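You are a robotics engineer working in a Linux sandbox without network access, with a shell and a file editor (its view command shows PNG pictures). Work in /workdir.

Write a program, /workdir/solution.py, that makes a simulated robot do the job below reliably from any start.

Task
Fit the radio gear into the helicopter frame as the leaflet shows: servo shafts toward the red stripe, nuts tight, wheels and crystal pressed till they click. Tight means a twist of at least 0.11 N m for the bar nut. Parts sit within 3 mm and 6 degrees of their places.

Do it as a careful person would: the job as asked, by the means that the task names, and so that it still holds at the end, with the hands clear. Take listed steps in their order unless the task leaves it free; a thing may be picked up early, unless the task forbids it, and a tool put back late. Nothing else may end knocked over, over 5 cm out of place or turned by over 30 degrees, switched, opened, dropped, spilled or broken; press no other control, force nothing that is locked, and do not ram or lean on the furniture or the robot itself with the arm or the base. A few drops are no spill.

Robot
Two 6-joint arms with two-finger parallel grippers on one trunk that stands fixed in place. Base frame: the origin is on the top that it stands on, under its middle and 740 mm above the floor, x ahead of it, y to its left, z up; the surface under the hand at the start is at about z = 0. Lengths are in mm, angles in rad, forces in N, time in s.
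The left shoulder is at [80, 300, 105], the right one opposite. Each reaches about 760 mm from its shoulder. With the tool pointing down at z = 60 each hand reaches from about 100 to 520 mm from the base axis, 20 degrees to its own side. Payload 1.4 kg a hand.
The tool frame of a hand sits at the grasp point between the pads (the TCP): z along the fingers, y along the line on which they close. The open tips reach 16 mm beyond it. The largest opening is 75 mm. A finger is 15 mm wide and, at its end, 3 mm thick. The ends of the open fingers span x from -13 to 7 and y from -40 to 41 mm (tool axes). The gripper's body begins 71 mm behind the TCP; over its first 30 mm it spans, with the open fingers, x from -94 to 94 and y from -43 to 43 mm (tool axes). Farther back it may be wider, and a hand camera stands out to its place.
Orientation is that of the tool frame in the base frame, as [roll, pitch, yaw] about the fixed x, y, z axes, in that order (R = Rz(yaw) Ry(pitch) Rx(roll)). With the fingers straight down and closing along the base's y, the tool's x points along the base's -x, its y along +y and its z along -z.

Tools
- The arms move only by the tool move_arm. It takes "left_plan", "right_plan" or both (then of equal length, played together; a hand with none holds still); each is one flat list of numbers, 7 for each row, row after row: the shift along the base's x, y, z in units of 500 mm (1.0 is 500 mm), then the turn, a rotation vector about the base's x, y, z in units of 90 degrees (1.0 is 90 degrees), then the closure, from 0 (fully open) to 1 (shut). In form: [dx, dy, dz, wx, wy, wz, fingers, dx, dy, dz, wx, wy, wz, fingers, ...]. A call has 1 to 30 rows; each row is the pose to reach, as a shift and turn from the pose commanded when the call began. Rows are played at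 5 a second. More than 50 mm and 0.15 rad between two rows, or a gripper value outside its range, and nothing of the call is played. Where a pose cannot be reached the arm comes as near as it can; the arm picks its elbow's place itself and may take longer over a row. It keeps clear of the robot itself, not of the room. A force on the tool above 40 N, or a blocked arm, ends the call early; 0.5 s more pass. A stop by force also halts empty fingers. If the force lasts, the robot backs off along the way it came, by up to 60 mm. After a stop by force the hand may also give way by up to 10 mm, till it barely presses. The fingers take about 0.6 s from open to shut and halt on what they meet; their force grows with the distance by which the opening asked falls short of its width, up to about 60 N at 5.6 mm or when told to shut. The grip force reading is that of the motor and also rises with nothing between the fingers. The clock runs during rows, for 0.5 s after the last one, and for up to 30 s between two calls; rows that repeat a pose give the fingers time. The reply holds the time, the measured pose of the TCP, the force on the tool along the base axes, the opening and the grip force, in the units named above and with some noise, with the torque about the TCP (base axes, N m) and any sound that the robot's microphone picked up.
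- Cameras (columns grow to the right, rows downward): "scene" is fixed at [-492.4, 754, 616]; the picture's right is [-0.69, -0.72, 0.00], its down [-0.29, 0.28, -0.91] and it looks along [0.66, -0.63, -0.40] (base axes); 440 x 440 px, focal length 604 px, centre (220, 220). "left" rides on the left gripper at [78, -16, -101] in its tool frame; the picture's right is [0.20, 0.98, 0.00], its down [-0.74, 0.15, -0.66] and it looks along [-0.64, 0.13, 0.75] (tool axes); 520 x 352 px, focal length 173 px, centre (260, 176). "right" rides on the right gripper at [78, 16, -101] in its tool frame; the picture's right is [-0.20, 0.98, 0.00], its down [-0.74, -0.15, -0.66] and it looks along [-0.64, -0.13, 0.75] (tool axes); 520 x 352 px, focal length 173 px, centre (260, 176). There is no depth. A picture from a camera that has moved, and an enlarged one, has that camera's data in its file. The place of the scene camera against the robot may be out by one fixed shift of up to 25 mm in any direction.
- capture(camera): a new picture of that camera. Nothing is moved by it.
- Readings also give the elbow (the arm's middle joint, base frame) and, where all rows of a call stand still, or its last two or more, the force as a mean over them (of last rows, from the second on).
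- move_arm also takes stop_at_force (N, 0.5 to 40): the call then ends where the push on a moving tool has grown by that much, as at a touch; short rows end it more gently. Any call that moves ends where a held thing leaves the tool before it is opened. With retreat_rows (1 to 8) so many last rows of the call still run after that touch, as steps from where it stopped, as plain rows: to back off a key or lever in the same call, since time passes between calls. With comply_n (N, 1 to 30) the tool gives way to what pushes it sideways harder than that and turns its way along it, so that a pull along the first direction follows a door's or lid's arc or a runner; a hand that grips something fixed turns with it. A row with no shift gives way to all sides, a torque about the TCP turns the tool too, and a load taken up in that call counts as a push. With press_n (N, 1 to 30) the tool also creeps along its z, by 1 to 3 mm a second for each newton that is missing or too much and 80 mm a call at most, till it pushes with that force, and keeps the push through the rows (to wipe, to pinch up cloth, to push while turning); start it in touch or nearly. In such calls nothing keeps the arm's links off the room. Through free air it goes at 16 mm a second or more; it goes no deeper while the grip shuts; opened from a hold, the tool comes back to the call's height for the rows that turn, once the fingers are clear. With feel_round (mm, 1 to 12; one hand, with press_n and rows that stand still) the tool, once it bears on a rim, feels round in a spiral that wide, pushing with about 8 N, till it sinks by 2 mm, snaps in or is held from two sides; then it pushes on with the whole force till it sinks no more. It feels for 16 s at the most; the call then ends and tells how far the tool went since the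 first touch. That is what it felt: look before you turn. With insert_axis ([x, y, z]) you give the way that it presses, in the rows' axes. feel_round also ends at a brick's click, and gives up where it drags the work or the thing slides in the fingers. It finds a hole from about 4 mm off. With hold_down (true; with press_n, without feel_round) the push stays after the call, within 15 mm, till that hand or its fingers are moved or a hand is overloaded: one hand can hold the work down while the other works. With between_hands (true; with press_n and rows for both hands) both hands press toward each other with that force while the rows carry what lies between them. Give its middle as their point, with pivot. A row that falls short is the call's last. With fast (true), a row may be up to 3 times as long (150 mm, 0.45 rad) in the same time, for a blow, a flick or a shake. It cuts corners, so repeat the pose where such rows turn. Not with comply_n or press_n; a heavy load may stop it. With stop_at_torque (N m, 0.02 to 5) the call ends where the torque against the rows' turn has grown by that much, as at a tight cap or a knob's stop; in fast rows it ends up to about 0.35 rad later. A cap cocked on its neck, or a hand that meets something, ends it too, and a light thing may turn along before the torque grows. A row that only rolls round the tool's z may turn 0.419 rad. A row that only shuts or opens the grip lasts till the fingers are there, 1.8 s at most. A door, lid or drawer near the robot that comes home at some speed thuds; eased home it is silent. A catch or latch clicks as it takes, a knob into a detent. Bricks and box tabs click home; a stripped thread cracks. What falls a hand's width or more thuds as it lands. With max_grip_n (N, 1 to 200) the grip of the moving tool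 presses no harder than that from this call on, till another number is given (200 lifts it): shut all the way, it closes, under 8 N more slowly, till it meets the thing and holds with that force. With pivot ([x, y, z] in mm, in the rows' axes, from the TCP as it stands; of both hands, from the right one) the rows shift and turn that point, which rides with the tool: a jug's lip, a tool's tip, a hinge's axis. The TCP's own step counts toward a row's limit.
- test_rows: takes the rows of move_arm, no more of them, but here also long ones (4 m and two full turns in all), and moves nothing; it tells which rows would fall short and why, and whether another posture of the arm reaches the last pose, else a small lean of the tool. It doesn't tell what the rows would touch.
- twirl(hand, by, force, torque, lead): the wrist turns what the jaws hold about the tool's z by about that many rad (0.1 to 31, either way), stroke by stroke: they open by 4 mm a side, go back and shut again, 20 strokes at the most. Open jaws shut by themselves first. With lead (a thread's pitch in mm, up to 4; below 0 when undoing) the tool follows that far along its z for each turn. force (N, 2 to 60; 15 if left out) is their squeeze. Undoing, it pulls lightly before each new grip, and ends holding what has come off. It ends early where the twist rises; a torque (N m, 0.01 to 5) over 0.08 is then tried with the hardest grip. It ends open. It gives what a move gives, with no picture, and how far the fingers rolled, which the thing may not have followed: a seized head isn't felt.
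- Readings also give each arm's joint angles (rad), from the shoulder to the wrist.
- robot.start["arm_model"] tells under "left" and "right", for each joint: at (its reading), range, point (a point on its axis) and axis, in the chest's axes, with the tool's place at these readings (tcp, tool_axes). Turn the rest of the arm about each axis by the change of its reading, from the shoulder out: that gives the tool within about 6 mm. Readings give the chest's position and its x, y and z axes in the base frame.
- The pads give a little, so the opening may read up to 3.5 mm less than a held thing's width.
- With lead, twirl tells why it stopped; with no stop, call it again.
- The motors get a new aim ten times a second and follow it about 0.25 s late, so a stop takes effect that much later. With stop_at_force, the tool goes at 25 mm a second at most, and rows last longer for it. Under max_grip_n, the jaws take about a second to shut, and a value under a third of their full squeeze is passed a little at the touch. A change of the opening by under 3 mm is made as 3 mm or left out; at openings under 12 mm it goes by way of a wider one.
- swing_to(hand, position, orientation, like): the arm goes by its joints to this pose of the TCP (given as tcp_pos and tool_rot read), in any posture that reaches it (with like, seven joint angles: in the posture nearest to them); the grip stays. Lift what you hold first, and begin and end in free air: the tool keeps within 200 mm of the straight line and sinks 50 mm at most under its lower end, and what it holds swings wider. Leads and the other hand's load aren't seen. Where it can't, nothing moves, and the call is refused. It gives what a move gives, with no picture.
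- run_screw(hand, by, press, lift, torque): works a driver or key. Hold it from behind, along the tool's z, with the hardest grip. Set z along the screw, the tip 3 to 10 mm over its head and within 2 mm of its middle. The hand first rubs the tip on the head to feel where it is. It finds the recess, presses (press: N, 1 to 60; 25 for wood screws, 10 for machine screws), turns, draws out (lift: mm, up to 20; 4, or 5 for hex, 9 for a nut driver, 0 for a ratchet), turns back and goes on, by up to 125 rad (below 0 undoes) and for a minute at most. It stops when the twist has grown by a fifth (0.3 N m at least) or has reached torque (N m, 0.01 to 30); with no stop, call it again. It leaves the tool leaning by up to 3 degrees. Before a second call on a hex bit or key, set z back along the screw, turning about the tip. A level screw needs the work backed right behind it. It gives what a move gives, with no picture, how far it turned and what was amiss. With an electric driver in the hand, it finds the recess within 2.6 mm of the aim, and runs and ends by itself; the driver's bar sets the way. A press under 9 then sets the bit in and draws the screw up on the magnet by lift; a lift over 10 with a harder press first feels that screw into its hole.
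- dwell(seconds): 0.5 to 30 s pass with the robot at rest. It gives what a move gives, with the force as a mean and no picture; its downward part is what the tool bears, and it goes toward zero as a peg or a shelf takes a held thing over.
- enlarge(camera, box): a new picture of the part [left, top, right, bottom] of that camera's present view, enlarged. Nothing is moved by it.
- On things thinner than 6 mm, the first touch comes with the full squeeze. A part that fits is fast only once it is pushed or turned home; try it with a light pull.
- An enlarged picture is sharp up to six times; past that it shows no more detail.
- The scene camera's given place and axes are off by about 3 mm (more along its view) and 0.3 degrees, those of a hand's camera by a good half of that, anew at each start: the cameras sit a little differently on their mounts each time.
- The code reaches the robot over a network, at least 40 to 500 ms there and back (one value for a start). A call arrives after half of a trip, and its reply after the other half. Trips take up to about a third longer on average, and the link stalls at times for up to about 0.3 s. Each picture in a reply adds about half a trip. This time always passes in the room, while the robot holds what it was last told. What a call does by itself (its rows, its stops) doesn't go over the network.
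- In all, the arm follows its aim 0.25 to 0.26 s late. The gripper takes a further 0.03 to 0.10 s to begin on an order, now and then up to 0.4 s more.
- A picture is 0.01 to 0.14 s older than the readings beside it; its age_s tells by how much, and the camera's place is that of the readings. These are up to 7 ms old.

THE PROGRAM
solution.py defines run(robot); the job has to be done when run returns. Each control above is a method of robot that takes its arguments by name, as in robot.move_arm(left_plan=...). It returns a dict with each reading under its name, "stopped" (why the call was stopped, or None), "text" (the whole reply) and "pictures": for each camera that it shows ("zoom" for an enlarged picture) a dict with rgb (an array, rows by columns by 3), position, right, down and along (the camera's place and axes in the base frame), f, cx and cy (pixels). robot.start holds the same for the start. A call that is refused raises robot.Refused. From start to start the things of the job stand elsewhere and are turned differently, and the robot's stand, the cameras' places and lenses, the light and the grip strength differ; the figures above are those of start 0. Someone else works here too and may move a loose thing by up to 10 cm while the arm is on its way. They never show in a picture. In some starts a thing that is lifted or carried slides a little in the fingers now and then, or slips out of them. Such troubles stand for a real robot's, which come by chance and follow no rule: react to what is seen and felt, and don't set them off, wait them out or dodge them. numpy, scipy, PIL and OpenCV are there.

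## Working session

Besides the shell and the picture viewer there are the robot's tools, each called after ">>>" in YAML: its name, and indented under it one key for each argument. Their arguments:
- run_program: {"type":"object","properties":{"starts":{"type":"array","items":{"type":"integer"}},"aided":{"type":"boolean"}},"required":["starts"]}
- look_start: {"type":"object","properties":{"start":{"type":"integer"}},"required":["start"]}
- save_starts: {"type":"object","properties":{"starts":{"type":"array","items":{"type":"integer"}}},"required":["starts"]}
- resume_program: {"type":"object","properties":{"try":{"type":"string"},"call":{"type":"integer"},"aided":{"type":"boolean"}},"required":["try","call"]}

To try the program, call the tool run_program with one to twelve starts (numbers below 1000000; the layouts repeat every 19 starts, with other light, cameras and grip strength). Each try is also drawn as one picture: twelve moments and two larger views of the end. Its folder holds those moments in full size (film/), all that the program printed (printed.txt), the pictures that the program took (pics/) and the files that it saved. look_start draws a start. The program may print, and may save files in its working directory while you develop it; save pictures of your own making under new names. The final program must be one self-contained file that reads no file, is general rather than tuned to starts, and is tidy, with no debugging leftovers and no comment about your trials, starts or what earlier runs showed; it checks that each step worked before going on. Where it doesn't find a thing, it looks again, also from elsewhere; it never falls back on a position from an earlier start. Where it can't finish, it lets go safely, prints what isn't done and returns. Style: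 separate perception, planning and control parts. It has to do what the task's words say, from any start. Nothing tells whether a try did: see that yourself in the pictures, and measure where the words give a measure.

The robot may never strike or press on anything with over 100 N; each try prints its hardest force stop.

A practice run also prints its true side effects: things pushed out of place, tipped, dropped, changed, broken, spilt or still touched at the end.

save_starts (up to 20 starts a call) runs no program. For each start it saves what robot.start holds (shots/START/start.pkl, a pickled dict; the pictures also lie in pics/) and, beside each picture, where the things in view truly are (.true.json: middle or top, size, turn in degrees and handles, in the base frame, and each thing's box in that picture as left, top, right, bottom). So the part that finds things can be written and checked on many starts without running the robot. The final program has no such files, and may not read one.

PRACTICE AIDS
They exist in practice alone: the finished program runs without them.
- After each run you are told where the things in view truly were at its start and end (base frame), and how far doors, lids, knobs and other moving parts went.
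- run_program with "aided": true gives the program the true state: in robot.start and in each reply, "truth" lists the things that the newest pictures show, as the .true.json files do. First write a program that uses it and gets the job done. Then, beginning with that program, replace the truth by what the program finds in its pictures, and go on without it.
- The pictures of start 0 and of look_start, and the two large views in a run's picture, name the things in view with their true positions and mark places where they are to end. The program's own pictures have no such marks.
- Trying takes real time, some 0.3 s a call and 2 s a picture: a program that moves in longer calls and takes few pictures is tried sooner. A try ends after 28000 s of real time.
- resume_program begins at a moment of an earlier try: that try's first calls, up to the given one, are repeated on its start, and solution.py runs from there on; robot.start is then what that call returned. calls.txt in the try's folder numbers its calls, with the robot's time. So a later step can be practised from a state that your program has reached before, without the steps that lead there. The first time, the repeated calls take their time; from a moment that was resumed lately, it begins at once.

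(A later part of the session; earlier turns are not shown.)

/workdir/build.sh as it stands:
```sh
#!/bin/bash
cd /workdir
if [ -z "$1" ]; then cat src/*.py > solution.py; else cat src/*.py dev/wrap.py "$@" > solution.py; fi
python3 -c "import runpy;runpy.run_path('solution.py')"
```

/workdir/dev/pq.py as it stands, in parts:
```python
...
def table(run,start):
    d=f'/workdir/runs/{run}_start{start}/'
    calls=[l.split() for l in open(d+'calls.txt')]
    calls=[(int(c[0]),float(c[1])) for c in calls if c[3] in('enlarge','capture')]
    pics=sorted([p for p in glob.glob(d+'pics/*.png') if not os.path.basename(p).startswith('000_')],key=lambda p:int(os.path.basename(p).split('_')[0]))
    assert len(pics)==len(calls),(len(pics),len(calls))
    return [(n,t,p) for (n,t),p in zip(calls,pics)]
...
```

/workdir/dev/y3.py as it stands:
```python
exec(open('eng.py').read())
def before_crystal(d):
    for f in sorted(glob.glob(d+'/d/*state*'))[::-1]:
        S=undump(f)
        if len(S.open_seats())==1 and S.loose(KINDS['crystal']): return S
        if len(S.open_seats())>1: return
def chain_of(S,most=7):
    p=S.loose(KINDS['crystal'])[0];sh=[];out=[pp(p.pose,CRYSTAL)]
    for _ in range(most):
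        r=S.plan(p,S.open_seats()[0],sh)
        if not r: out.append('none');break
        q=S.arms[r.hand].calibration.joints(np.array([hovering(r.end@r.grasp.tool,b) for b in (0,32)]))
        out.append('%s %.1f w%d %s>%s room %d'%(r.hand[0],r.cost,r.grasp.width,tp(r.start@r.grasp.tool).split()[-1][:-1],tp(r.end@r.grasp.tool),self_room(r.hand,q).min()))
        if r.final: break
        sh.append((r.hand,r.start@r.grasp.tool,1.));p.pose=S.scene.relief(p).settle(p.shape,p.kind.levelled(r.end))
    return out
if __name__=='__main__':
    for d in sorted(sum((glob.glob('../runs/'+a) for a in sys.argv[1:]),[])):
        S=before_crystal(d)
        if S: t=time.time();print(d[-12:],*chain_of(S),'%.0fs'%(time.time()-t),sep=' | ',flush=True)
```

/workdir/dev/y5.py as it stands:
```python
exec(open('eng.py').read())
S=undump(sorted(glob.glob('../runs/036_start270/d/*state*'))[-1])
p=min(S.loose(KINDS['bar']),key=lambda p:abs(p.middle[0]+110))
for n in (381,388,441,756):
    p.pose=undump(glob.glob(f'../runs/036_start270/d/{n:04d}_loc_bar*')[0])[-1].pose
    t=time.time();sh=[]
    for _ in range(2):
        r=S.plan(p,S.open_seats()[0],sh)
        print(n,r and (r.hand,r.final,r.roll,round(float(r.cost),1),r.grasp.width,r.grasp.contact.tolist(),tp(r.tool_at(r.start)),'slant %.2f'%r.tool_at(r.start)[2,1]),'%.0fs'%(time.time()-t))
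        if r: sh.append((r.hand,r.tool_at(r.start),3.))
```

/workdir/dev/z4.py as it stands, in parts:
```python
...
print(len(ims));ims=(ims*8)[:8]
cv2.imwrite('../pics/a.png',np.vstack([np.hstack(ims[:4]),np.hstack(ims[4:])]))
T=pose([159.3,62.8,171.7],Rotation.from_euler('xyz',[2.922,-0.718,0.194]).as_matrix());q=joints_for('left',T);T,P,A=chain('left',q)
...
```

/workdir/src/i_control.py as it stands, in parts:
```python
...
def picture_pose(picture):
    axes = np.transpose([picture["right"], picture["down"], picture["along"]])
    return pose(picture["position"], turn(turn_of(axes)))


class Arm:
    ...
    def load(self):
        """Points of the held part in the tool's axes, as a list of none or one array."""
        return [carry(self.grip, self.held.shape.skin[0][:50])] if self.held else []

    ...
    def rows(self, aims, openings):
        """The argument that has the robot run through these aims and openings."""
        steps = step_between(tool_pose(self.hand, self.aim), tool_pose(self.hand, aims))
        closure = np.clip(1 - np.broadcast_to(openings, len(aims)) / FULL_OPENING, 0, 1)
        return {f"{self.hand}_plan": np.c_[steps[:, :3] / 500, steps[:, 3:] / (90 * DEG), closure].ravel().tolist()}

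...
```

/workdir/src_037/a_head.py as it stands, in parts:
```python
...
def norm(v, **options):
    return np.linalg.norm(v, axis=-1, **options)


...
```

```bash
cd /workdir/dev; timeout 250 python3 y5.py 2>&1 | tail -8; timeout 300 python3 y3.py 2>&1 | tail -12; cd ..; ./build.sh; python3 -m pyflakes solution.py 2>/dev/null | head; awk 'length>140' solution.py | wc -l; sed -n 20,68p src/h_plan.py; grep -n "open(\|pickle\|imread\|imwrite" solution.py; tail -25 solution.py
```

```text
381 ('right', True, 0.5, 6.5, 16, [0.0, 0.0, 11.0], '(25 -56 82 h79 l36)', 'slant 0.30') 1s
381 ('right', False, 0.5, 9.4, 12, [0.0, 38.0, 5.0], '(18 -93 84 h79 l41)', 'slant 0.30') 2s
388 ('right', True, 0.5, 6.2, 16, [0.0, 0.0, 11.0], '(25 -56 82 h80 l37)', 'slant 0.30') 1s
388 ('right', True, 0.5, 9.2, 16, [0.0, 0.0, 11.0], '(25 -56 82 h80 l37)', 'slant 0.30') 1s
441 ('right', True, 0.5, 5.2, 16, [0.0, 0.0, 11.0], '(25 -56 81 h80 l37)', 'slant 0.29') 0s
441 ('right', True, 0.5, 8.2, 16, [0.0, 0.0, 11.0], '(25 -56 81 h80 l37)', 'slant 0.29') 1s
756 ('right', True, 0.5, 6.0, 16, [0.0, 0.0, 11.0], '(25 -57 80 h79 l37)', 'slant 0.29') 0s
756 ('right', True, 0.5, 9.0, 16, [0.0, 0.0, 11.0], '(25 -57 80 h79 l37)', 'slant 0.29') 1s
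0

# Balls that cover the forearm, the hand and, last, the motor that sticks out from the wrist.
HAND_BALLS = np.array([[-44, 0, -160], [-44, 0, -75], [80, 0, -110], [-10, 0, -20.]])
BALL_RADII = np.array([60, 55, 50, 50, 55, 85, 45, 60, 42])
# Rods (two ends and a radius) that cover the fixed robot.
ROBOT_RODS = [((0, 0, 50), (-250, 0, 600), 40), ((0, 0, 0), (0, 0, 40), 60),
              *(((60, 300 * way, 0), (60, 300 * way, 105), 60) for way in (1, -1)),
              *(((60, 220 * way, 0), (60, 380 * way, 0), 55) for way in (1, -1))]


def ball_centres(tool, points, axes):
    forearm = np.linspace(points[..., 2, :], points[..., 3, :], 4, axis=-2)
    return np.concatenate([forearm, carry(tool, HAND_BALLS), (points - 66 * axes)[..., 4:5, :]], -2)


def arm_balls(calibration, joints):
    return carry(calibration.base, ball_centres(*chain(calibration.hand, joints)))


def leaflet_room(calibration, joints):
    """How far (mm), at the least, the wrist's motor keeps from the leaflet."""
    planes = LEAFLET.solids[0].planes
    return (arm_balls(calibration, joints)[..., -1, :] @ planes[:, :3].T + planes[:, 3]).max(-1) - BALL_RADII[-1]


def self_room(hand, joints):
    """How far (mm), at the least, the forearm and the hand keep from the trunk, the arms' feet and their own upper arm."""
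    tool, points, axes = chain(hand, joints)
    balls = ball_centres(tool, points, axes)[..., 2:, :]
    rods = ROBOT_RODS + [(points[..., 1:2, :], points[..., 2:3, :], 30)]
    return np.min([(from_segment(balls, a, b) - BALL_RADII[2:] - radius).min(-1) for a, b, radius in rods], 0)


def strain(calibration, joints, least_room=-50):
    """A cost for postures near the joints' limits, true or as read, the robot itself or the leaflet; infinite beyond."""
    offset = calibration.errors[:6]
    room = np.minimum(joints - np.maximum(offset, 0) - JOINT_LOW, JOINT_HIGH - joints + np.minimum(offset, 0))
    cost = np.where(room.min(-1) > 0.06, (np.maximum(1 - room / 0.25, 0) ** 2).sum(-1), np.inf)
    fine = np.isfinite(cost)
    if fine.any():
        clear = self_room(calibration.hand, joints[fine])
        free = (clear > least_room) & (leaflet_room(calibration, joints[fine]) > 25)
        cost[fine] += np.where(free, np.maximum(1.2 - clear / 35, 0) ** 2, np.inf)
    return cost


def room_between(balls, others):
    """The gap between an arm, in one or many postures, and another one."""
    return (norm(balls[..., None, :] - others) - BALL_RADII[:, None] - BALL_RADII).min((-1, -2))
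        """Turn a little at a time; yields how far the turn has got and the twist that is read there."""
        for index in range(2, len(tools), 2):
            arm.sweep(tools[index - 2:index + 1])
            first = arm.twist(axis)
            arm.wait()
            yield index, (first + arm.twist(axis)) / 2

    def stand_back(self):
        """Let go of anything held and bring both hands clear."""
        for step in (self.recover, *(partial(self.rest, arm) for arm in self.arms.values())):
            try:
                step()
            except Setback as setback:
                print(f"While standing back: {setback}.")


def run(robot):
    fitter = Fitter(robot)
    try:
        fitter.work()
    except Setback as setback:
        print(f"Stopped: {setback}.")
    fitter.stand_back()
    names = [seat.kind.name for seat in fitter.open_seats()]
    print("Not fitted: " + ", ".join(names) + "." if names else "All parts are fitted.")
```

```bash
cd /workdir; ./build.sh; cp solution.py solution_040.py; cp -r src src_040; cmp <(cat src/*.py) solution.py && echo final; df -h . | tail -1
```

```text
final
/dev/vda        252G   22G   60G  28% /
```

>>> run_program:
  starts: [304,305,306,307,308,309,310,311,312,313,314,315]

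```text
start 304: the program ran to its end; ended at 2692 s after 1183 calls; force stops 0; side effects: none; picture: runs/040_start304/film.png
truly, at the start (base frame, mm): servo middle [410.0, -132.0, 34.0], turned -90.0 degrees; servo middle [437.0, -197.0, 34.0], turned -63.0 degrees; servo middle [309.0, -137.0, 34.0], turned -57.0 degrees; servo middle [320.0, -192.0, 34.0], turned -90.0 degrees; clamp bar middle [255.0, 63.0, 20.0], turned -90.0 degrees; clamp bar middle [163.0, 70.0, 20.0], turned 92.0 degrees; flight battery middle [235.0, 282.0, 27.0], turned -23.0 degrees; silver gyro middle [410.0, 278.0, 29.0], turned -90.0 degrees; red receiver middle [301.0, 262.0, 23.0], turned 167.0 degrees; bar nut middle [255.0, -57.0, 18.0], turned -90.0 degrees; bar nut middle [201.0, -104.0, 18.0], turned 119.0 degrees; servo wheel middle [250.0, -112.0, 17.0], turned -90.0 degrees; servo wheel middle [250.0, -167.0, 17.0], turned -90.0 degrees; receiver crystal middle [376.0, 237.0, 15.0], turned -108.0 degrees; orange t-shirt middle [257.0, -376.0, 37.0], its own corners (two of the hem, then the upper outer ends) [[277.0, -431.0, 3.0], [240.0, -377.0, 1.0], [275.0, -284.0, 1.0], [307.0, -355.0, 1.0]], the middle of its top edge [274.0, -337.0, 53.0], 17% lying open; red tape gun middle [274.0, 459.0, 29.0], turned 2.0 degrees
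truly, at the end (base frame, mm): servo middle [380.0, 68.0, 48.0], turned -90.0 degrees; servo middle [380.0, -12.0, 48.0], turned -90.0 degrees; servo middle [379.0, -53.0, 48.0], turned -90.0 degrees; servo middle [380.0, 28.0, 48.0], turned -90.0 degrees; clamp bar middle [407.0, 8.0, 62.0], turned -90.0 degrees; clamp bar middle [352.0, 7.0, 62.0], turned 90.0 degrees; flight battery middle [380.0, 190.0, 41.0], turned -90.0 degrees; silver gyro middle [351.0, 132.0, 43.0], turned -90.0 degrees; red receiver middle [408.0, 132.0, 37.0], turned -90.0 degrees; bar nut middle [407.0, 8.0, 76.0], turned 41.0 degrees; bar nut middle [352.0, 8.0, 76.0], turned -52.0 degrees; servo wheel middle [389.0, 68.0, 70.0], turned -56.0 degrees; servo wheel middle [389.0, 28.0, 70.0], turned -24.0 degrees; receiver crystal middle [408.0, 132.0, 54.0], turned 89.0 degrees; orange t-shirt middle [257.0, -376.0, 37.0], its own corners (two of the hem, then the upper outer ends) [[277.0, -431.0, 3.0], [240.0, -377.0, 1.0], [275.0, -284.0, 1.0], [307.0, -355.0, 1.0]], the middle of its top edge [274.0, -337.0, 53.0], 17% lying open; red tape gun middle [274.0, 459.0, 29.0], turned 2.0 degrees
All parts are fitted.

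start 305: the program ran to its end; ended at 2495 s after 1403 calls; force stops 0; side effects: none; picture: runs/040_start305/film.png
truly, at the start (base frame, mm): servo middle [430.0, -131.0, 34.0], turned -7.0 degrees; servo middle [380.0, -187.0, 34.0], turned 165.0 degrees; servo middle [300.0, -130.0, 34.0], turned 26.0 degrees; servo middle [320.0, -192.0, 34.0], turned -90.0 degrees; clamp bar middle [255.0, 63.0, 20.0], turned -90.0 degrees; clamp bar middle [164.0, 120.0, 20.0], turned -127.0 degrees; flight battery middle [144.0, -2.0, 22.0], turned -101.0 degrees; silver gyro middle [410.0, 278.0, 29.0], turned -90.0 degrees; red receiver middle [313.0, 280.0, 23.0], turned 145.0 degrees; bar nut middle [267.0, -68.0, 18.0], turned 65.0 degrees; bar nut middle [143.0, -95.0, 8.0], turned 82.0 degrees; servo wheel middle [257.0, -215.0, 17.0], turned -112.0 degrees; servo wheel middle [250.0, -167.0, 17.0], turned -90.0 degrees; servo wheel middle [-17.0, -108.0, 5.0], turned -33.0 degrees; servo wheel middle [179.0, -201.0, 17.0], turned 38.0 degrees; receiver crystal middle [283.0, 26.0, 15.0], turned -135.0 degrees
truly, at the end (base frame, mm): servo middle [379.0, 28.0, 48.0], turned -90.0 degrees; servo middle [379.0, -52.0, 48.0], turned -90.0 degrees; servo middle [379.0, -12.0, 48.0], turned -90.0 degrees; servo middle [380.0, 68.0, 48.0], turned -90.0 degrees; clamp bar middle [407.0, 8.0, 62.0], turned -90.0 degrees; clamp bar middle [353.0, 8.0, 62.0], turned -90.0 degrees; flight battery middle [379.0, 190.0, 42.0], turned -90.0 degrees; silver gyro middle [351.0, 133.0, 43.0], turned -90.0 degrees; red receiver middle [408.0, 131.0, 37.0], turned -90.0 degrees; bar nut middle [407.0, 8.0, 76.0], turned 131.0 degrees; bar nut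 middle [352.0, 8.0, 76.0], turned -69.0 degrees; servo wheel middle [388.0, 28.0, 70.0], turned -61.0 degrees; servo wheel middle [389.0, 68.0, 70.0], turned -13.0 degrees; servo wheel middle [388.0, -52.0, 70.0], turned -105.0 degrees; servo wheel middle [388.0, -12.0, 70.0], turned 122.0 degrees; receiver crystal middle [408.0, 131.0, 54.0], turned 89.0 degrees
All parts are fitted.

start 306: the program ran to its end; ended at 2656 s after 1267 calls; force stops 0; side effects: none; picture: runs/040_start306/film.png
truly, at the start (base frame, mm): servo middle [477.0, -147.0, 34.0], turned 86.0 degrees; servo middle [301.0, -55.0, 34.0], turned 167.0 degrees; servo middle [370.0, -132.0, 34.0], turned -90.0 degrees; servo middle [292.0, -250.0, 10.0], turned 121.0 degrees; clamp bar middle [305.0, 63.0, 20.0], turned -90.0 degrees; clamp bar middle [177.0, 118.0, 8.0], turned -101.0 degrees; flight battery middle [226.0, 319.0, 27.0], turned 30.0 degrees; silver gyro middle [473.0, 266.0, 29.0], turned -155.0 degrees; red receiver middle [339.0, 212.0, 23.0], turned 2.0 degrees; bar nut middle [344.0, -38.0, 18.0], turned -101.0 degrees; servo wheel middle [300.0, -112.0, 17.0], turned -90.0 degrees; servo wheel middle [300.0, -167.0, 17.0], turned -90.0 degrees; servo wheel middle [133.0, -2.0, 5.0], turned -116.0 degrees; servo wheel middle [93.0, -138.0, 5.0], turned 21.0 degrees; receiver crystal middle [334.0, 134.0, 15.0], turned 35.0 degrees; orange t-shirt middle [307.0, -376.0, 37.0], its own corners (two of the hem, then the upper outer ends) [[327.0, -431.0, 3.0], [290.0, -377.0, 1.0], [324.0, -284.0, 1.0], [357.0, -355.0, 1.0]], the middle of its top edge [324.0, -337.0, 53.0], 17% lying open
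truly, at the end (base frame, mm): servo middle [430.0, -12.0, 48.0], turned -90.0 degrees; servo middle [430.0, 68.0, 48.0], turned -90.0 degrees; servo middle [430.0, 27.0, 48.0], turned -90.0 degrees; servo middle [430.0, -53.0, 48.0], turned -90.0 degrees; clamp bar middle [457.0, 8.0, 62.0], turned -90.0 degrees; clamp bar middle [402.0, 8.0, 62.0], turned 90.0 degrees; flight battery middle [430.0, 190.0, 41.0], turned -90.0 degrees; silver gyro middle [402.0, 132.0, 43.0], turned -90.0 degrees; red receiver middle [458.0, 132.0, 37.0], turned -90.0 degrees; bar nut middle [402.0, 8.0, 76.0], turned 128.0 degrees; bar nut middle [457.0, 8.0, 76.0], turned -171.0 degrees; servo wheel middle [439.0, 68.0, 70.0], turned -64.0 degrees; servo wheel middle [439.0, 27.0, 70.0], turned -55.0 degrees; servo wheel middle [439.0, -12.0, 70.0], turned -145.0 degrees; servo wheel middle [439.0, -53.0, 70.0], turned 114.0 degrees; receiver crystal middle [458.0, 132.0, 54.0], turned -90.0 degrees
All parts are fitted.

start 307: the program ran to its end; ended at 2490 s after 1454 calls; force stops 0; side effects: none; picture: runs/040_start307/film.png
truly, at the start (base frame, mm): servo middle [457.0, -145.0, 34.0], turned 93.0 degrees; servo middle [505.0, -211.0, 34.0], turned 28.0 degrees; servo middle [370.0, -132.0, 34.0], turned -90.0 degrees; servo middle [383.0, -182.0, 34.0], turned 57.0 degrees; clamp bar middle [305.0, 63.0, 20.0], turned -90.0 degrees; clamp bar middle [245.0, 109.0, 20.0], turned 91.0 degrees; flight battery middle [237.0, 332.0, 27.0], turned 169.0 degrees; silver gyro middle [460.0, 278.0, 29.0], turned -90.0 degrees; red receiver middle [377.0, 256.0, 23.0], turned -102.0 degrees; bar nut middle [345.0, 163.0, 18.0], turned 0.0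 degrees; bar nut middle [109.0, -165.0, 6.0], turned -73.0 degrees; servo wheel middle [286.0, -211.0, 17.0], turned 119.0 degrees; servo wheel middle [159.0, -78.0, 5.0], turned 12.0 degrees; servo wheel middle [135.0, 46.0, 5.0], turned 159.0 degrees; receiver crystal middle [333.0, 279.0, 15.0], turned 70.0 degrees; orange t-shirt middle [307.0, -376.0, 37.0], its own corners (two of the hem, then the upper outer ends) [[327.0, -431.0, 3.0], [290.0, -377.0, 1.0], [325.0, -284.0, 1.0], [357.0, -355.0, 1.0]], the middle of its top edge [324.0, -337.0, 53.0], 17% lying open
truly, at the end (base frame, mm): servo middle [430.0, -12.0, 48.0], turned -90.0 degrees; servo middle [429.0, -53.0, 48.0], turned -90.0 degrees; servo middle [430.0, 68.0, 48.0], turned -90.0 degrees; servo middle [431.0, 28.0, 48.0], turned -90.0 degrees; clamp bar middle [402.0, 8.0, 62.0], turned -90.0 degrees; clamp bar middle [457.0, 8.0, 62.0], turned 90.0 degrees; flight battery middle [430.0, 190.0, 41.0], turned -90.0 degrees; silver gyro middle [401.0, 133.0, 43.0], turned -90.0 degrees; red receiver middle [459.0, 131.0, 37.0], turned -90.0 degrees; bar nut middle [457.0, 8.0, 76.0], turned -24.0 degrees; bar nut middle [402.0, 8.0, 76.0], turned 158.0 degrees; servo wheel middle [440.0, 28.0, 70.0], turned -47.0 degrees; servo wheel middle [439.0, -12.0, 70.0], turned 151.0 degrees; servo wheel middle [439.0, 68.0, 70.0], turned -141.0 degrees; servo wheel middle [438.0, -53.0, 70.0], turned -43.0 degrees; receiver crystal middle [459.0, 131.0, 54.0], turned 89.0 degrees
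All parts are fitted.

start 308: the program ran to its end; ended at 2588 s after 1310 calls; force stops 0; side effects: none; picture: runs/040_start308/film.png
truly, at the start (base frame, mm): servo middle [457.0, -110.0, 34.0], turned 89.0 degrees; servo middle [466.0, -162.0, 34.0], turned 138.0 degrees; servo middle [370.0, -132.0, 34.0], turned -90.0 degrees; servo middle [370.0, -192.0, 34.0], turned -90.0 degrees; clamp bar middle [320.0, 95.0, 20.0], turned -94.0 degrees; clamp bar middle [164.0, 111.0, 15.0], turned 14.0 degrees; flight battery middle [221.0, 332.0, 27.0], turned 52.0 degrees; silver gyro middle [460.0, 278.0, 29.0], turned -90.0 degrees; red receiver middle [337.0, 253.0, 23.0], turned 85.0 degrees; bar nut middle [307.0, -34.0, 18.0], turned -93.0 degrees; servo wheel middle [300.0, -112.0, 17.0], turned -90.0 degrees; servo wheel middle [311.0, -199.0, 17.0], turned -155.0 degrees; servo wheel middle [213.0, 52.0, 17.0], turned 89.0 degrees; servo wheel middle [214.0, -39.0, 17.0], turned 16.0 degrees; receiver crystal middle [345.0, 215.0, 15.0], turned -90.0 degrees; orange t-shirt middle [307.0, -376.0, 37.0], its own corners (two of the hem, then the upper outer ends) [[327.0, -431.0, 3.0], [290.0, -377.0, 1.0], [325.0, -284.0, 1.0], [357.0, -355.0, 1.0]], the middle of its top edge [324.0, -337.0, 53.0], 17% lying open
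truly, at the end (base frame, mm): servo middle [429.0, -52.0, 48.0], turned -90.0 degrees; servo middle [430.0, 67.0, 48.0], turned -90.0 degrees; clamp bar middle [457.0, 8.0, 62.0], turned -90.0 degrees; flight battery middle [430.0, 189.0, 41.0], turned -90.0 degrees; silver gyro middle [400.0, 132.0, 43.0], turned -90.0 degrees; red receiver middle [458.0, 132.0, 37.0], turned -90.0 degrees; bar nut middle [457.0, 8.0, 76.0], turned -110.0 degrees; servo wheel middle [439.0, 67.0, 70.0], turned -80.0 degrees; receiver crystal middle [458.0, 132.0, 54.0], turned 89.0 degrees; orange t-shirt middle [307.0, -376.0, 37.0], its own corners (two of the hem, then the upper outer ends) [[327.0, -431.0, 3.0], [290.0, -377.0, 1.0], [325.0, -284.0, 1.0], [357.0, -355.0, 1.0]], the middle of its top edge [324.0, -337.0, 53.0], 17% lying open; red tape gun middle [324.0, 459.0, 29.0], turned 2.0 degrees; blue lead middle [275.0, -545.0, 3.0]; blue plug middle [379.0, -515.0, 7.0], turned -90.0 degrees; blue plug middle [379.0, -575.0, 7.0], turned -90.0 degrees; brown carton right wall middle [280.0, 645.0, 4.0], turned to 2.0 degrees (shut 90.0, open 0.0); brown carton back wall middle [280.0, 675.0, 11.0], turned to 178.0 degrees (shut 90.0, open 0.0)
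truly, parts that move: brown carton right wall turns from 90 (shut) to 0 (open) degrees: 2 at the start, 2 to 2 on the way, 2 at the end; brown carton back wall turns from 90 (shut) to 0 (open) degrees: 178 at the start, 178 to 178 on the way, 178 at the end
All parts are fitted.

start 309: the program ran to its end; ended at 2528 s after 1340 calls; force stops 0; side effects: none; picture: runs/040_start309/film.png
truly, at the start (base frame, mm): servo middle [460.0, -132.0, 34.0], turned -90.0 degrees; servo middle [507.0, -193.0, 34.0], turned 80.0 degrees; servo middle [370.0, -132.0, 34.0], turned -90.0 degrees; servo middle [320.0, -254.0, 10.0], turned -152.0 degrees; clamp bar middle [321.0, 50.0, 20.0], turned 104.0 degrees; clamp bar middle [250.0, 63.0, 20.0], turned -90.0 degrees; flight battery middle [227.0, 282.0, 27.0], turned 117.0 degrees; silver gyro middle [471.0, 269.0, 29.0], turned -128.0 degrees; red receiver middle [329.0, 244.0, 23.0], turned 28.0 degrees; bar nut middle [339.0, -85.0, 18.0], turned 25.0 degrees; bar nut middle [142.0, -12.0, 6.0], turned -150.0 degrees; servo wheel middle [300.0, -112.0, 17.0], turned -90.0 degrees; servo wheel middle [412.0, -229.0, 7.0], turned 96.0 degrees; servo wheel middle [168.0, -222.0, 5.0], turned -147.0 degrees; servo wheel middle [159.0, -104.0, 5.0], turned -117.0 degrees; receiver crystal middle [344.0, 170.0, 15.0], turned 115.0 degrees
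truly, at the end (base frame, mm): servo middle [430.0, 28.0, 48.0], turned -90.0 degrees; servo middle [430.0, -12.0, 48.0], turned -90.0 degrees; servo middle [431.0, 68.0, 48.0], turned -90.0 degrees; servo middle [430.0, -52.0, 48.0], turned -90.0 degrees; clamp bar middle [402.0, 9.0, 62.0], turned 90.0 degrees; clamp bar middle [458.0, 8.0, 62.0], turned -90.0 degrees; flight battery middle [429.0, 190.0, 41.0], turned -90.0 degrees; silver gyro middle [401.0, 131.0, 43.0], turned -90.0 degrees; red receiver middle [459.0, 132.0, 37.0], turned -91.0 degrees; bar nut middle [457.0, 8.0, 76.0], turned 56.0 degrees; bar nut middle [402.0, 8.0, 76.0], turned 158.0 degrees; servo wheel middle [439.0, 28.0, 70.0], turned -60.0 degrees; servo wheel middle [439.0, -52.0, 70.0], turned 141.0 degrees; servo wheel middle [439.0, -12.0, 70.0], turned -60.0 degrees; servo wheel middle [440.0, 68.0, 70.0], turned 62.0 degrees; receiver crystal middle [459.0, 132.0, 54.0], turned 89.0 degrees
All parts are fitted.

start 310: the program ran to its end; ended at 2280 s after 1275 calls; force stops 0; side effects: none; picture: runs/040_start310/film.png
truly, at the start (base frame, mm): servo middle [475.0, -148.0, 34.0], turned -118.0 degrees; servo middle [460.0, -192.0, 34.0], turned -90.0 degrees; servo middle [385.0, -134.0, 34.0], turned -36.0 degrees; servo middle [322.0, -170.0, 34.0], turned -1.0 degrees; clamp bar middle [305.0, 63.0, 20.0], turned -90.0 degrees; clamp bar middle [187.0, 177.0, 17.0], turned -137.0 degrees; flight battery middle [225.0, -7.0, 27.0], turned -98.0 degrees; silver gyro middle [460.0, 278.0, 29.0], turned -90.0 degrees; red receiver middle [398.0, 270.0, 23.0], turned 115.0 degrees; bar nut middle [308.0, 177.0, 18.0], turned -180.0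 degrees; servo wheel middle [315.0, -228.0, 7.0], turned 19.0 degrees; servo wheel middle [160.0, 48.0, 5.0], turned 148.0 degrees; servo wheel middle [130.0, -7.0, 5.0], turned -120.0 degrees; receiver crystal middle [317.0, 285.0, 15.0], turned 169.0 degrees; orange t-shirt middle [307.0, -376.0, 37.0], its own corners (two of the hem, then the upper outer ends) [[327.0, -431.0, 3.0], [290.0, -377.0, 1.0], [325.0, -284.0, 1.0], [357.0, -355.0, 1.0]], the middle of its top edge [324.0, -337.0, 53.0], 17% lying open; red tape gun middle [324.0, 459.0, 29.0], turned 2.0 degrees
truly, at the end (base frame, mm): servo middle [429.0, -52.0, 48.0], turned -90.0 degrees; servo middle [430.0, 28.0, 48.0], turned -90.0 degrees; servo middle [430.0, 68.0, 48.0], turned -91.0 degrees; servo middle [430.0, -12.0, 48.0], turned -90.0 degrees; clamp bar middle [457.0, 8.0, 62.0], turned -90.0 degrees; clamp bar middle [402.0, 8.0, 62.0], turned -90.0 degrees; flight battery middle [429.0, 190.0, 41.0], turned -90.0 degrees; silver gyro middle [401.0, 132.0, 43.0], turned -90.0 degrees; red receiver middle [459.0, 132.0, 37.0], turned -90.0 degrees; bar nut middle [457.0, 8.0, 76.0], turned -128.0 degrees; bar nut middle [402.0, 8.0, 76.0], turned -77.0 degrees; servo wheel middle [439.0, 28.0, 70.0], turned -57.0 degrees; servo wheel middle [438.0, -52.0, 70.0], turned 122.0 degrees; servo wheel middle [439.0, 68.0, 70.0], turned -45.0 degrees; servo wheel middle [439.0, -12.0, 70.0], turned -134.0 degrees; receiver crystal middle [459.0, 132.0, 54.0], turned 89.0 degrees
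All parts are fitted.

start 311: the program ran to its end; ended at 2592 s after 1350 calls; force stops 0; side effects: none; picture: runs/040_start311/film.png
truly, at the start (base frame, mm): servo middle [414.0, -148.0, 34.0], turned 77.0 degrees; servo middle [460.0, -192.0, 34.0], turned -90.0 degrees; servo middle [342.0, -137.0, 34.0], turned 10.0 degrees; servo middle [370.0, -192.0, 34.0], turned -90.0 degrees; clamp bar middle [341.0, 63.0, 20.0], turned -94.0 degrees; clamp bar middle [199.0, 257.0, 15.0], turned 83.0 degrees; flight battery middle [280.0, 244.0, 27.0], turned -91.0 degrees; silver gyro middle [460.0, 278.0, 29.0], turned -90.0 degrees; red receiver middle [375.0, 268.0, 23.0], turned -90.0 degrees; bar nut middle [305.0, -57.0, 18.0], turned -90.0 degrees; bar nut middle [216.0, 19.0, 18.0], turned 25.0 degrees; servo wheel middle [312.0, -209.0, 17.0], turned 37.0 degrees; servo wheel middle [297.0, -95.0, 17.0], turned -111.0 degrees; servo wheel middle [204.0, -90.0, 10.0], turned 89.0 degrees; servo wheel middle [121.0, -72.0, 5.0], turned -3.0 degrees; receiver crystal middle [340.0, 210.0, 15.0], turned 98.0 degrees
truly, at the end (base frame, mm): servo middle [430.0, -52.0, 48.0], turned -90.0 degrees; servo middle [430.0, 28.0, 48.0], turned -90.0 degrees; servo middle [430.0, 68.0, 48.0], turned -90.0 degrees; servo middle [429.0, -12.0, 48.0], turned -90.0 degrees; clamp bar middle [457.0, 8.0, 62.0], turned -90.0 degrees; clamp bar middle [402.0, 9.0, 62.0], turned -90.0 degrees; flight battery middle [429.0, 190.0, 41.0], turned -90.0 degrees; silver gyro middle [400.0, 132.0, 43.0], turned -90.0 degrees; red receiver middle [459.0, 132.0, 37.0], turned -90.0 degrees; bar nut middle [457.0, 8.0, 76.0], turned -13.0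 degrees; bar nut middle [402.0, 8.0, 76.0], turned -124.0 degrees; servo wheel middle [438.0, -12.0, 70.0], turned 89.0 degrees; servo wheel middle [439.0, 68.0, 70.0], turned -89.0 degrees; servo wheel middle [439.0, -53.0, 70.0], turned -126.0 degrees; servo wheel middle [439.0, 28.0, 70.0], turned 60.0 degrees; receiver crystal middle [459.0, 132.0, 54.0], turned -90.0 degrees
All parts are fitted.

start 312: the program ran to its end; ended at 2305 s after 1285 calls; force stops 0; side effects: none; picture: runs/040_start312/film.png
truly, at the start (base frame, mm): servo middle [460.0, -132.0, 34.0], turned -90.0 degrees; servo middle [460.0, -192.0, 34.0], turned -90.0 degrees; servo middle [370.0, -132.0, 34.0], turned -90.0 degrees; servo middle [299.0, -219.0, 34.0], turned 121.0 degrees; clamp bar middle [305.0, 63.0, 20.0], turned -90.0 degrees; clamp bar middle [206.0, 195.0, 19.0], turned -24.0 degrees; flight battery middle [218.0, 299.0, 27.0], turned 177.0 degrees; silver gyro middle [460.0, 278.0, 29.0], turned -90.0 degrees; red receiver middle [362.0, 277.0, 23.0], turned -31.0 degrees; bar nut middle [329.0, -61.0, 18.0], turned -152.0 degrees; bar nut middle [185.0, 53.0, 6.0], turned 141.0 degrees; servo wheel middle [300.0, -112.0, 17.0], turned -90.0 degrees; servo wheel middle [365.0, -196.0, 17.0], turned -22.0 degrees; servo wheel middle [219.0, -182.0, 17.0], turned 6.0 degrees; servo wheel middle [221.0, -61.0, 17.0], turned 163.0 degrees; receiver crystal middle [349.0, 161.0, 15.0], turned -143.0 degrees
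truly, at the end (base frame, mm): servo middle [429.0, -12.0, 48.0], turned -90.0 degrees; servo middle [430.0, 28.0, 48.0], turned -90.0 degrees; servo middle [430.0, 68.0, 48.0], turned -90.0 degrees; servo middle [429.0, -52.0, 48.0], turned -90.0 degrees; clamp bar middle [457.0, 9.0, 62.0], turned -90.0 degrees; clamp bar middle [403.0, 8.0, 62.0], turned -90.0 degrees; flight battery middle [430.0, 190.0, 41.0], turned -90.0 degrees; silver gyro middle [401.0, 132.0, 43.0], turned -90.0 degrees; red receiver middle [458.0, 132.0, 37.0], turned -90.0 degrees; bar nut middle [457.0, 8.0, 76.0], turned -114.0 degrees; bar nut middle [402.0, 8.0, 76.0], turned -77.0 degrees; servo wheel middle [439.0, 28.0, 70.0], turned -74.0 degrees; servo wheel middle [438.0, -12.0, 70.0], turned 46.0 degrees; servo wheel middle [438.0, -52.0, 70.0], turned 48.0 degrees; servo wheel middle [439.0, 68.0, 70.0], turned 165.0 degrees; receiver crystal middle [458.0, 132.0, 54.0], turned -91.0 degrees
All parts are fitted.

start 313: the program ran to its end; ended at 2931 s after 1507 calls; force stops 0; side effects: none; picture: runs/040_start313/film.png
truly, at the start (base frame, mm): servo middle [460.0, -132.0, 34.0], turned -90.0 degrees; servo middle [448.0, -218.0, 34.0], turned 42.0 degrees; servo middle [370.0, -132.0, 34.0], turned -90.0 degrees; servo middle [374.0, -253.0, 10.0], turned -62.0 degrees; clamp bar middle [305.0, 63.0, 20.0], turned -90.0 degrees; flight battery middle [212.0, 344.0, 27.0], turned -38.0 degrees; silver gyro middle [489.0, 275.0, 29.0], turned 0.0 degrees; red receiver middle [352.0, 262.0, 23.0], turned -150.0 degrees; bar nut middle [305.0, -57.0, 18.0], turned -90.0 degrees; bar nut middle [88.0, -137.0, 6.0], turned -135.0 degrees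; servo wheel middle [300.0, -112.0, 17.0], turned -90.0 degrees; servo wheel middle [288.0, -227.0, 10.0], turned 165.0 degrees; servo wheel middle [152.0, 8.0, 5.0], turned 84.0 degrees; servo wheel middle [205.0, -50.0, 11.0], turned 90.0 degrees; receiver crystal middle [418.0, -102.0, 15.0], turned 156.0 degrees; orange t-shirt middle [307.0, -376.0, 37.0], its own corners (two of the hem, then the upper outer ends) [[327.0, -431.0, 3.0], [290.0, -377.0, 1.0], [325.0, -284.0, 1.0], [357.0, -355.0, 1.0]], the middle of its top edge [324.0, -337.0, 53.0], 17% lying open
truly, at the end (base frame, mm): servo middle [430.0, 28.0, 48.0], turned -90.0 degrees; servo middle [430.0, -11.0, 48.0], turned -90.0 degrees; servo middle [430.0, 69.0, 48.0], turned -90.0 degrees; clamp bar middle [457.0, 8.0, 62.0], turned -90.0 degrees; clamp bar middle [402.0, 8.0, 62.0], turned 90.0 degrees; flight battery middle [429.0, 191.0, 41.0], turned -90.0 degrees; silver gyro middle [400.0, 132.0, 43.0], turned -89.0 degrees; red receiver middle [459.0, 132.0, 37.0], turned -90.0 degrees; bar nut middle [457.0, 8.0, 76.0], turned -82.0 degrees; bar nut middle [402.0, 8.0, 76.0], turned 68.0 degrees; servo wheel middle [439.0, 28.0, 70.0], turned -51.0 degrees; servo wheel middle [439.0, 69.0, 70.0], turned -116.0 degrees; servo wheel middle [439.0, -11.0, 70.0], turned 151.0 degrees; receiver crystal middle [459.0, 132.0, 54.0], turned 89.0 degrees; orange t-shirt middle [307.0, -376.0, 37.0], its own corners (two of the hem, then the upper outer ends) [[327.0, -431.0, 3.0], [290.0, -377.0, 1.0], [325.0, -284.0, 1.0], [357.0, -355.0, 1.0]], the middle of its top edge [324.0, -337.0, 53.0], 17% lying open; red tape gun middle [324.0, 459.0, 29.0], turned 2.0 degrees
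All parts are fitted.

start 314: the program ran to its end; ended at 2618 s after 1220 calls; force stops 0; side effects: none; picture: runs/040_start314/film.png
truly, at the start (base frame, mm): servo middle [460.0, 68.0, 34.0], turned -90.0 degrees; servo middle [494.0, 16.0, 34.0], turned -170.0 degrees; servo middle [370.0, 68.0, 34.0], turned -90.0 degrees; servo middle [425.0, -6.0, 34.0], turned 49.0 degrees; clamp bar middle [305.0, 263.0, 20.0], turned -90.0 degrees; clamp bar middle [181.0, 331.0, 15.0], turned 121.0 degrees; flight battery middle [212.0, 482.0, 27.0], turned 12.0 degrees; silver gyro middle [487.0, 473.0, 29.0], turned 135.0 degrees; red receiver middle [375.0, 468.0, 23.0], turned -90.0 degrees; bar nut middle [340.0, 141.0, 18.0], turned -157.0 degrees; servo wheel middle [297.0, 154.0, 17.0], turned -7.0 degrees; servo wheel middle [300.0, 33.0, 17.0], turned -90.0 degrees; receiver crystal middle [310.0, 375.0, 15.0], turned -1.0 degrees; helicopter frame middle [430.0, 268.0, 45.0], turned -90.0 degrees; blue plug middle [379.0, -315.0, 7.0], turned -90.0 degrees; radio board middle [360.0, 268.0, 9.0], turned -90.0 degrees
truly, at the end (base frame, mm): servo middle [430.0, 228.0, 48.0], turned -90.0 degrees; servo middle [430.0, 189.0, 48.0], turned -90.0 degrees; servo middle [431.0, 268.0, 48.0], turned -90.0 degrees; clamp bar middle [457.0, 208.0, 62.0], turned -90.0 degrees; clamp bar middle [402.0, 208.0, 62.0], turned -90.0 degrees; flight battery middle [430.0, 390.0, 42.0], turned -90.0 degrees; silver gyro middle [401.0, 332.0, 43.0], turned -89.0 degrees; red receiver middle [458.0, 333.0, 37.0], turned -90.0 degrees; bar nut middle [457.0, 208.0, 76.0], turned -154.0 degrees; servo wheel middle [440.0, 268.0, 70.0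], turned 155.0 degrees; servo wheel middle [439.0, 228.0, 70.0], turned -69.0 degrees; servo wheel middle [439.0, 189.0, 70.0], turned -142.0 degrees; receiver crystal middle [458.0, 333.0, 54.0], turned 89.0 degrees; blue lead middle [275.0, -345.0, 3.0]; blue plug middle [379.0, -375.0, 7.0], turned -90.0 degrees; green plug middle [379.0, -445.0, 7.0], turned -90.0 degrees
All parts are fitted.

start 315: the program ran to its end; ended at 2580 s after 1210 calls; force stops 0; side effects: none; picture: runs/040_start315/film.png
truly, at the start (base frame, mm): servo middle [460.0, -82.0, 34.0], turned -90.0 degrees; servo middle [480.0, -122.0, 34.0], turned 105.0 degrees; servo middle [370.0, -82.0, 34.0], turned -90.0 degrees; servo middle [399.0, -157.0, 34.0], turned 24.0 degrees; clamp bar middle [305.0, 113.0, 20.0], turned -90.0 degrees; clamp bar middle [189.0, 230.0, 8.0], turned 98.0 degrees; flight battery middle [174.0, 102.0, 15.0], turned 168.0 degrees; silver gyro middle [460.0, 328.0, 29.0], turned -90.0 degrees; red receiver middle [375.0, 318.0, 23.0], turned -90.0 degrees; bar nut middle [335.0, -14.0, 18.0], turned -72.0 degrees; bar nut middle [120.0, 60.0, 6.0], turned 158.0 degrees; servo wheel middle [300.0, -62.0, 17.0], turned -90.0 degrees; servo wheel middle [300.0, -117.0, 17.0], turned -90.0 degrees; servo wheel middle [217.0, -34.0, 17.0], turned -107.0 degrees; servo wheel middle [96.0, 4.0, 5.0], turned -166.0 degrees; receiver crystal middle [350.0, 98.0, 15.0], turned -66.0 degrees
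truly, at the end (base frame, mm): servo middle [430.0, -3.0, 48.0], turned -90.0 degrees; servo middle [430.0, 38.0, 48.0], turned -90.0 degrees; clamp bar middle [457.0, 59.0, 62.0], turned -90.0 degrees; clamp bar middle [403.0, 57.0, 62.0], turned 90.0 degrees; flight battery middle [430.0, 239.0, 41.0], turned -90.0 degrees; silver gyro middle [402.0, 181.0, 43.0], turned -90.0 degrees; red receiver middle [458.0, 181.0, 37.0], turned -90.0 degrees; bar nut middle [457.0, 58.0, 76.0], turned -71.0 degrees; servo wheel middle [439.0, 38.0, 70.0], turned -69.0 degrees; servo wheel middle [439.0, 78.0, 70.0], turned -12.0 degrees; servo wheel middle [439.0, -3.0, 70.0], turned -88.0 degrees; orange t-shirt middle [307.0, -326.0, 37.0], its own corners (two of the hem, then the upper outer ends) [[327.0, -381.0, 3.0], [290.0, -327.0, 1.0], [325.0, -234.0, 1.0], [357.0, -305.0, 1.0]], the middle of its top edge [324.0, -287.0, 53.0], 17% lying open; blue lead middle [275.0, -495.0, 3.0]; red tape gun middle [324.0, 509.0, 29.0], turned 2.0 degrees; blue plug middle [379.0, -465.0, 7.0], turned -90.0 degrees; blue plug middle [379.0, -525.0, 7.0], turned -90.0 degrees
All parts are fitted.
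```

```bash
cd /workdir; ls runs/040_start308/pics | tail -4; ls runs/040_start308/pics/*.png | wc -l; cat dev/pq.py; sed -n 1,75p src/l_job.py
```

```text
986_zoom.json
986_zoom.png
997_zoom.json
997_zoom.png
341
import sys,glob,os,cv2,numpy as np,json
def table(run,start):
    d=f'/workdir/runs/{run}_start{start}/'
    calls=[l.split() for l in open(d+'calls.txt')]
    calls=[(int(c[0]),float(c[1])) for c in calls if c[3] in('enlarge','capture')]
    pics=sorted([p for p in glob.glob(d+'pics/*.png') if not os.path.basename(p).startswith('000_')],key=lambda p:int(os.path.basename(p).split('_')[0]))
    assert len(pics)==len(calls),(len(pics),len(calls))
    return [(n,t,p) for (n,t),p in zip(calls,pics)]
if __name__=='__main__':
    run,start=sys.argv[1].split(':');t0,t1=map(float,sys.argv[2:4]);N=int(sys.argv[4]) if len(sys.argv)>4 else 30
    T=[x for x in table(run,start) if t0<=x[1]<=t1];print(len(T))
    T=[T[i] for i in sorted(set(np.linspace(0,len(T)-1,N).round().astype(int)))]
    cols=6 if len(T)>12 else 4 if len(T)>6 else 3;w=1560//cols;h=w*352//520
    ims=[cv2.putText(cv2.resize(cv2.imread(p),(w,h),interpolation=cv2.INTER_AREA),f'{n} {t:.0f}s',(2,14),0,.5,(0,0,255),2) for n,t,p in T]
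    ims+=[ims[0]*0]*(-len(ims)%cols)
    cv2.imwrite('/workdir/pics/a.png',np.vstack([np.hstack(ims[i:i+cols]) for i in range(0,len(ims),cols)]))
# ======================================================================================
# The job: the leaflet's steps
# ======================================================================================

ATTEMPTS = 24
AWKWARD_COST = 8.0
TIGHT = 0.24  # N m beyond the joints' friction; the task asks for 0.11
NUT_OPENING = 30.0
RESTING = stiffness([1.5, 1.5, 0.1], [0.02, 0.02, 0.05])  # one camera tells little of a part's height
UPRIGHT = stiffness([0.2, 0.2, 2], 0.01)
FINGER_CORNER = np.array([5, 0, 16.0])


class Fitter(Handler):
    """Fills the seats one by one, makes each part fast and checks it."""
    troubled = False

    def work(self):
        if not self.persist(self.begin, 3):
            raise Setback("the helicopter frame was not found")
        for _ in range(len(SEATS) + 8):
            if not self.open_seats():
                return
            seat = self.open_seats()[0]
            if not self.persist(partial(self.install, seat, []), ATTEMPTS):
                raise Setback(f"a {seat.kind.name} could not be fitted")
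            if all(later.kind is not seat.kind for later in self.open_seats()):
                self.persist(partial(self.review, seat.kind), 3)

    def persist(self, step, attempts):
        """Try a step till it succeeds, recovering after each setback or degenerate fit; gives whether it did."""
        for _ in range(attempts):
            try:
                if self.troubled:
                    self.recover()
                if step():
                    return True
            except (Setback, ValueError):
                self.troubled = True
        return False

    def open_seats(self):
        filled = [part.seat for part in self.scene.parts] if self.scene else []
        return [seat for seat in SEATS if seat not in filled]

    def loose(self, kind):
        return [part for part in self.scene.of_kind(kind) if part.seat is None]

    def install(self, seat, shunned):
        """Take the next step toward filling a seat; gives whether it is filled now."""
        place = self.as_built(seat)
        self.find_lost(place)
        if not self.occupant(place):
            self.supply(place, shunned)
        part = self.occupant(place)
        if part and self.secure(part, place):
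            part.seat = seat
            self.forget_clicks()
        return seat not in self.open_seats()

    def as_built(self, seat):
        """The seat where it really is: the crystal's goes with the receiver, which has play in its pocket."""
        if seat.kind.shape is not CRYSTAL:
            return seat
        receiver = next(part for part in self.scene.fitted() if part.shape is RECEIVER)
        play = step_between(receiver.seat.pose, receiver.pose) * [1, 1, 0, 0, 0, 1]
        return replace(seat, pose=nudged(seat.pose, np.clip(play, -0.8, 0.8)))

    def occupant(self, seat):
        """The part that has clicked into a seat, or that is seen in it and has not been pushed twice in vain."""
        def sits(part):
            if part.kind.clicks and self.heard_click():
                return norm(part.pose[:3, 3] - seat.pose[:3, 3]) < 15
            return seat.holds(part.pose, seat.proud) and part.pushes < 2
```

```bash
cd /workdir/dev; cat > ends.py <<'E'
import sys,json,cv2,numpy as np
from pq import table
# latest picture of each try that has the whole servo deck in view, cropped and enlarged
run=sys.argv[1];rows=[]
for a in sys.argv[2:]:
    s,x,y=a.split(',');x,y=float(x),float(y)
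    P=np.array([(x+i,y+j,65) for i in(-45,45) for j in(-85,85)]);got=[]
    for n,t,p in table(run,s)[::-1]:
        c=json.load(open(p[:-3]+'json'));L=(P-c['position'])@np.c_[c['right'],c['down'],c['along']]
        u=L[:,:2]/L[:,2:]*c['f']+[c['cx'],c['cy']];im=cv2.imread(p);H,W=im.shape[:2]
        if (L[:,2]>0).all() and (u>-25).all() and (u<[W+25,H+25]).all():
            m=u.mean(0);r=np.ptp(u,0).max()*0.6;k=200/r
            got.append(cv2.putText(cv2.warpAffine(im,np.array([[k,0,200-k*m[0]],[0,k,200-k*m[1]]]),(400,400),flags=cv2.INTER_CUBIC),f'{s} {t:.0f}s',(3,16),0,.6,(0,0,255),2));break
    f=cv2.imread(f'../runs/{run}_start{s}/film.png')[600:,120:520]
    rows.append(np.vstack([f,(got or [f*0])[0]]))
cv2.imwrite('../pics/a.png',np.hstack(rows))
E
python3 ends.py 040 304,380,8 308,430,8 313,430,8 314,430,208 315,430,58
```

```text
(no output)
```

View /workdir/pics/a.png

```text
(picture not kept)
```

```bash
cd /workdir/dev; cat > ends2.py <<'E'
import sys,json,cv2,numpy as np
from pq import table
# last picture centred on each wheel seat and on the crystal seat
run=sys.argv[1];rows=[]
for a in sys.argv[2:]:
    s,x,y=a.split(',');x,y=float(x),float(y);row=[]
    for P in [(x+9,y+j,70) for j in(60,20,-20,-60)]+[(x+29,y+124,54)]:
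        for n,t,p in table(run,s)[::-1]:
            c=json.load(open(p[:-3]+'json'));L=(np.array(P)-c['position'])@np.c_[c['right'],c['down'],c['along']]
            u=L[:2]/L[2]*c['f']+[c['cx'],c['cy']];im=cv2.imread(p);H,W=im.shape[:2]
            if L[2]>0 and np.linalg.norm(u-[W/2,H/2])/c['f']*L[2]<24 and H/c['f']*L[2]<170:
                row.append(cv2.putText(cv2.resize(im,(312,211),interpolation=cv2.INTER_AREA),f'{s} {t:.0f}s',(3,16),0,.6,(0,0,255),2));break
        else: row.append(np.zeros((211,312,3),np.uint8))
    rows.append(np.hstack(row))
cv2.imwrite('../pics/a.png',np.vstack(rows))
E
python3 ends2.py 040 304,380,8 308,430,8 315,430,58
```

```text
(no output)
```

View /workdir/pics/a.png

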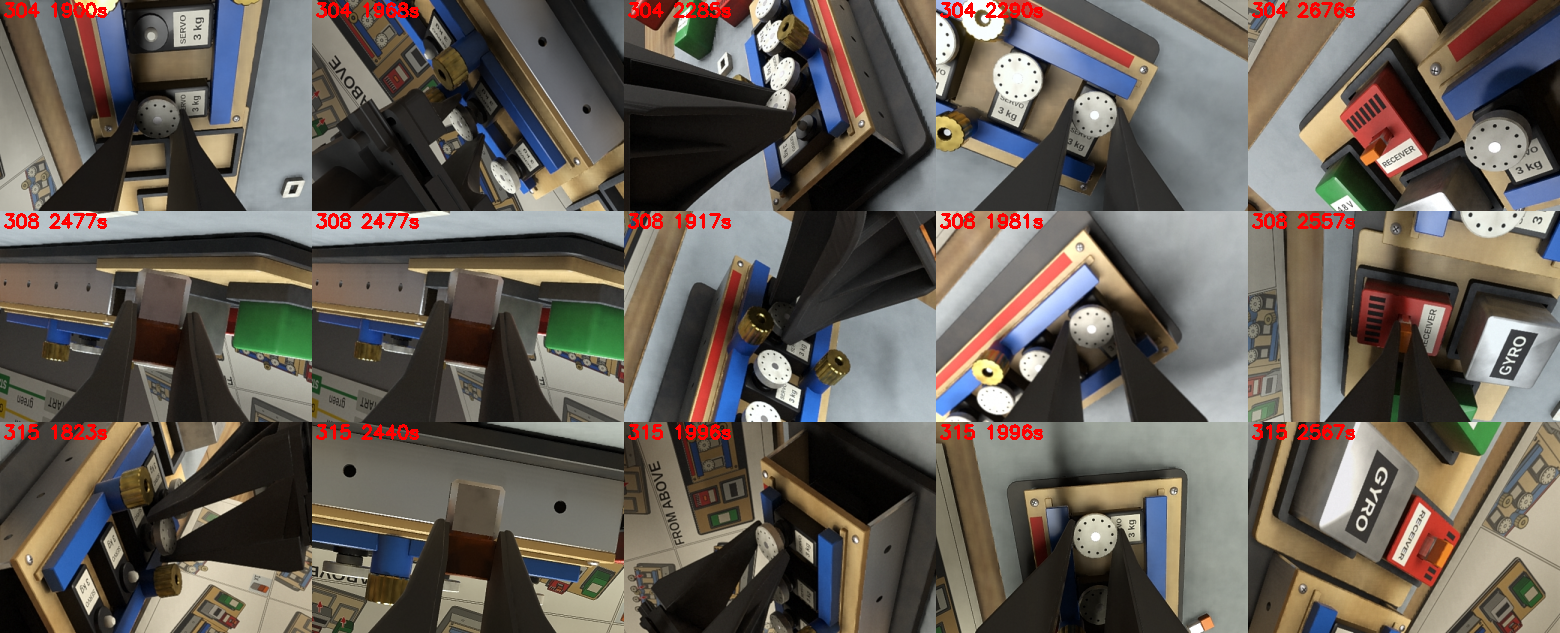

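```bash
cd /workdir; awk '{print NF}' runs/040_start313/calls.txt | sort | uniq -c; awk 'NF>4' runs/040_start3*/calls.txt | head -5; cat > solution.py <<'E'
def run(robot):
    robot.swing_to(hand="left", position=[400, 130, 190], orientation=[3.1416, 0.25, 2.7])
    robot.capture(camera="left")
E
```

```text
   1507 4
```

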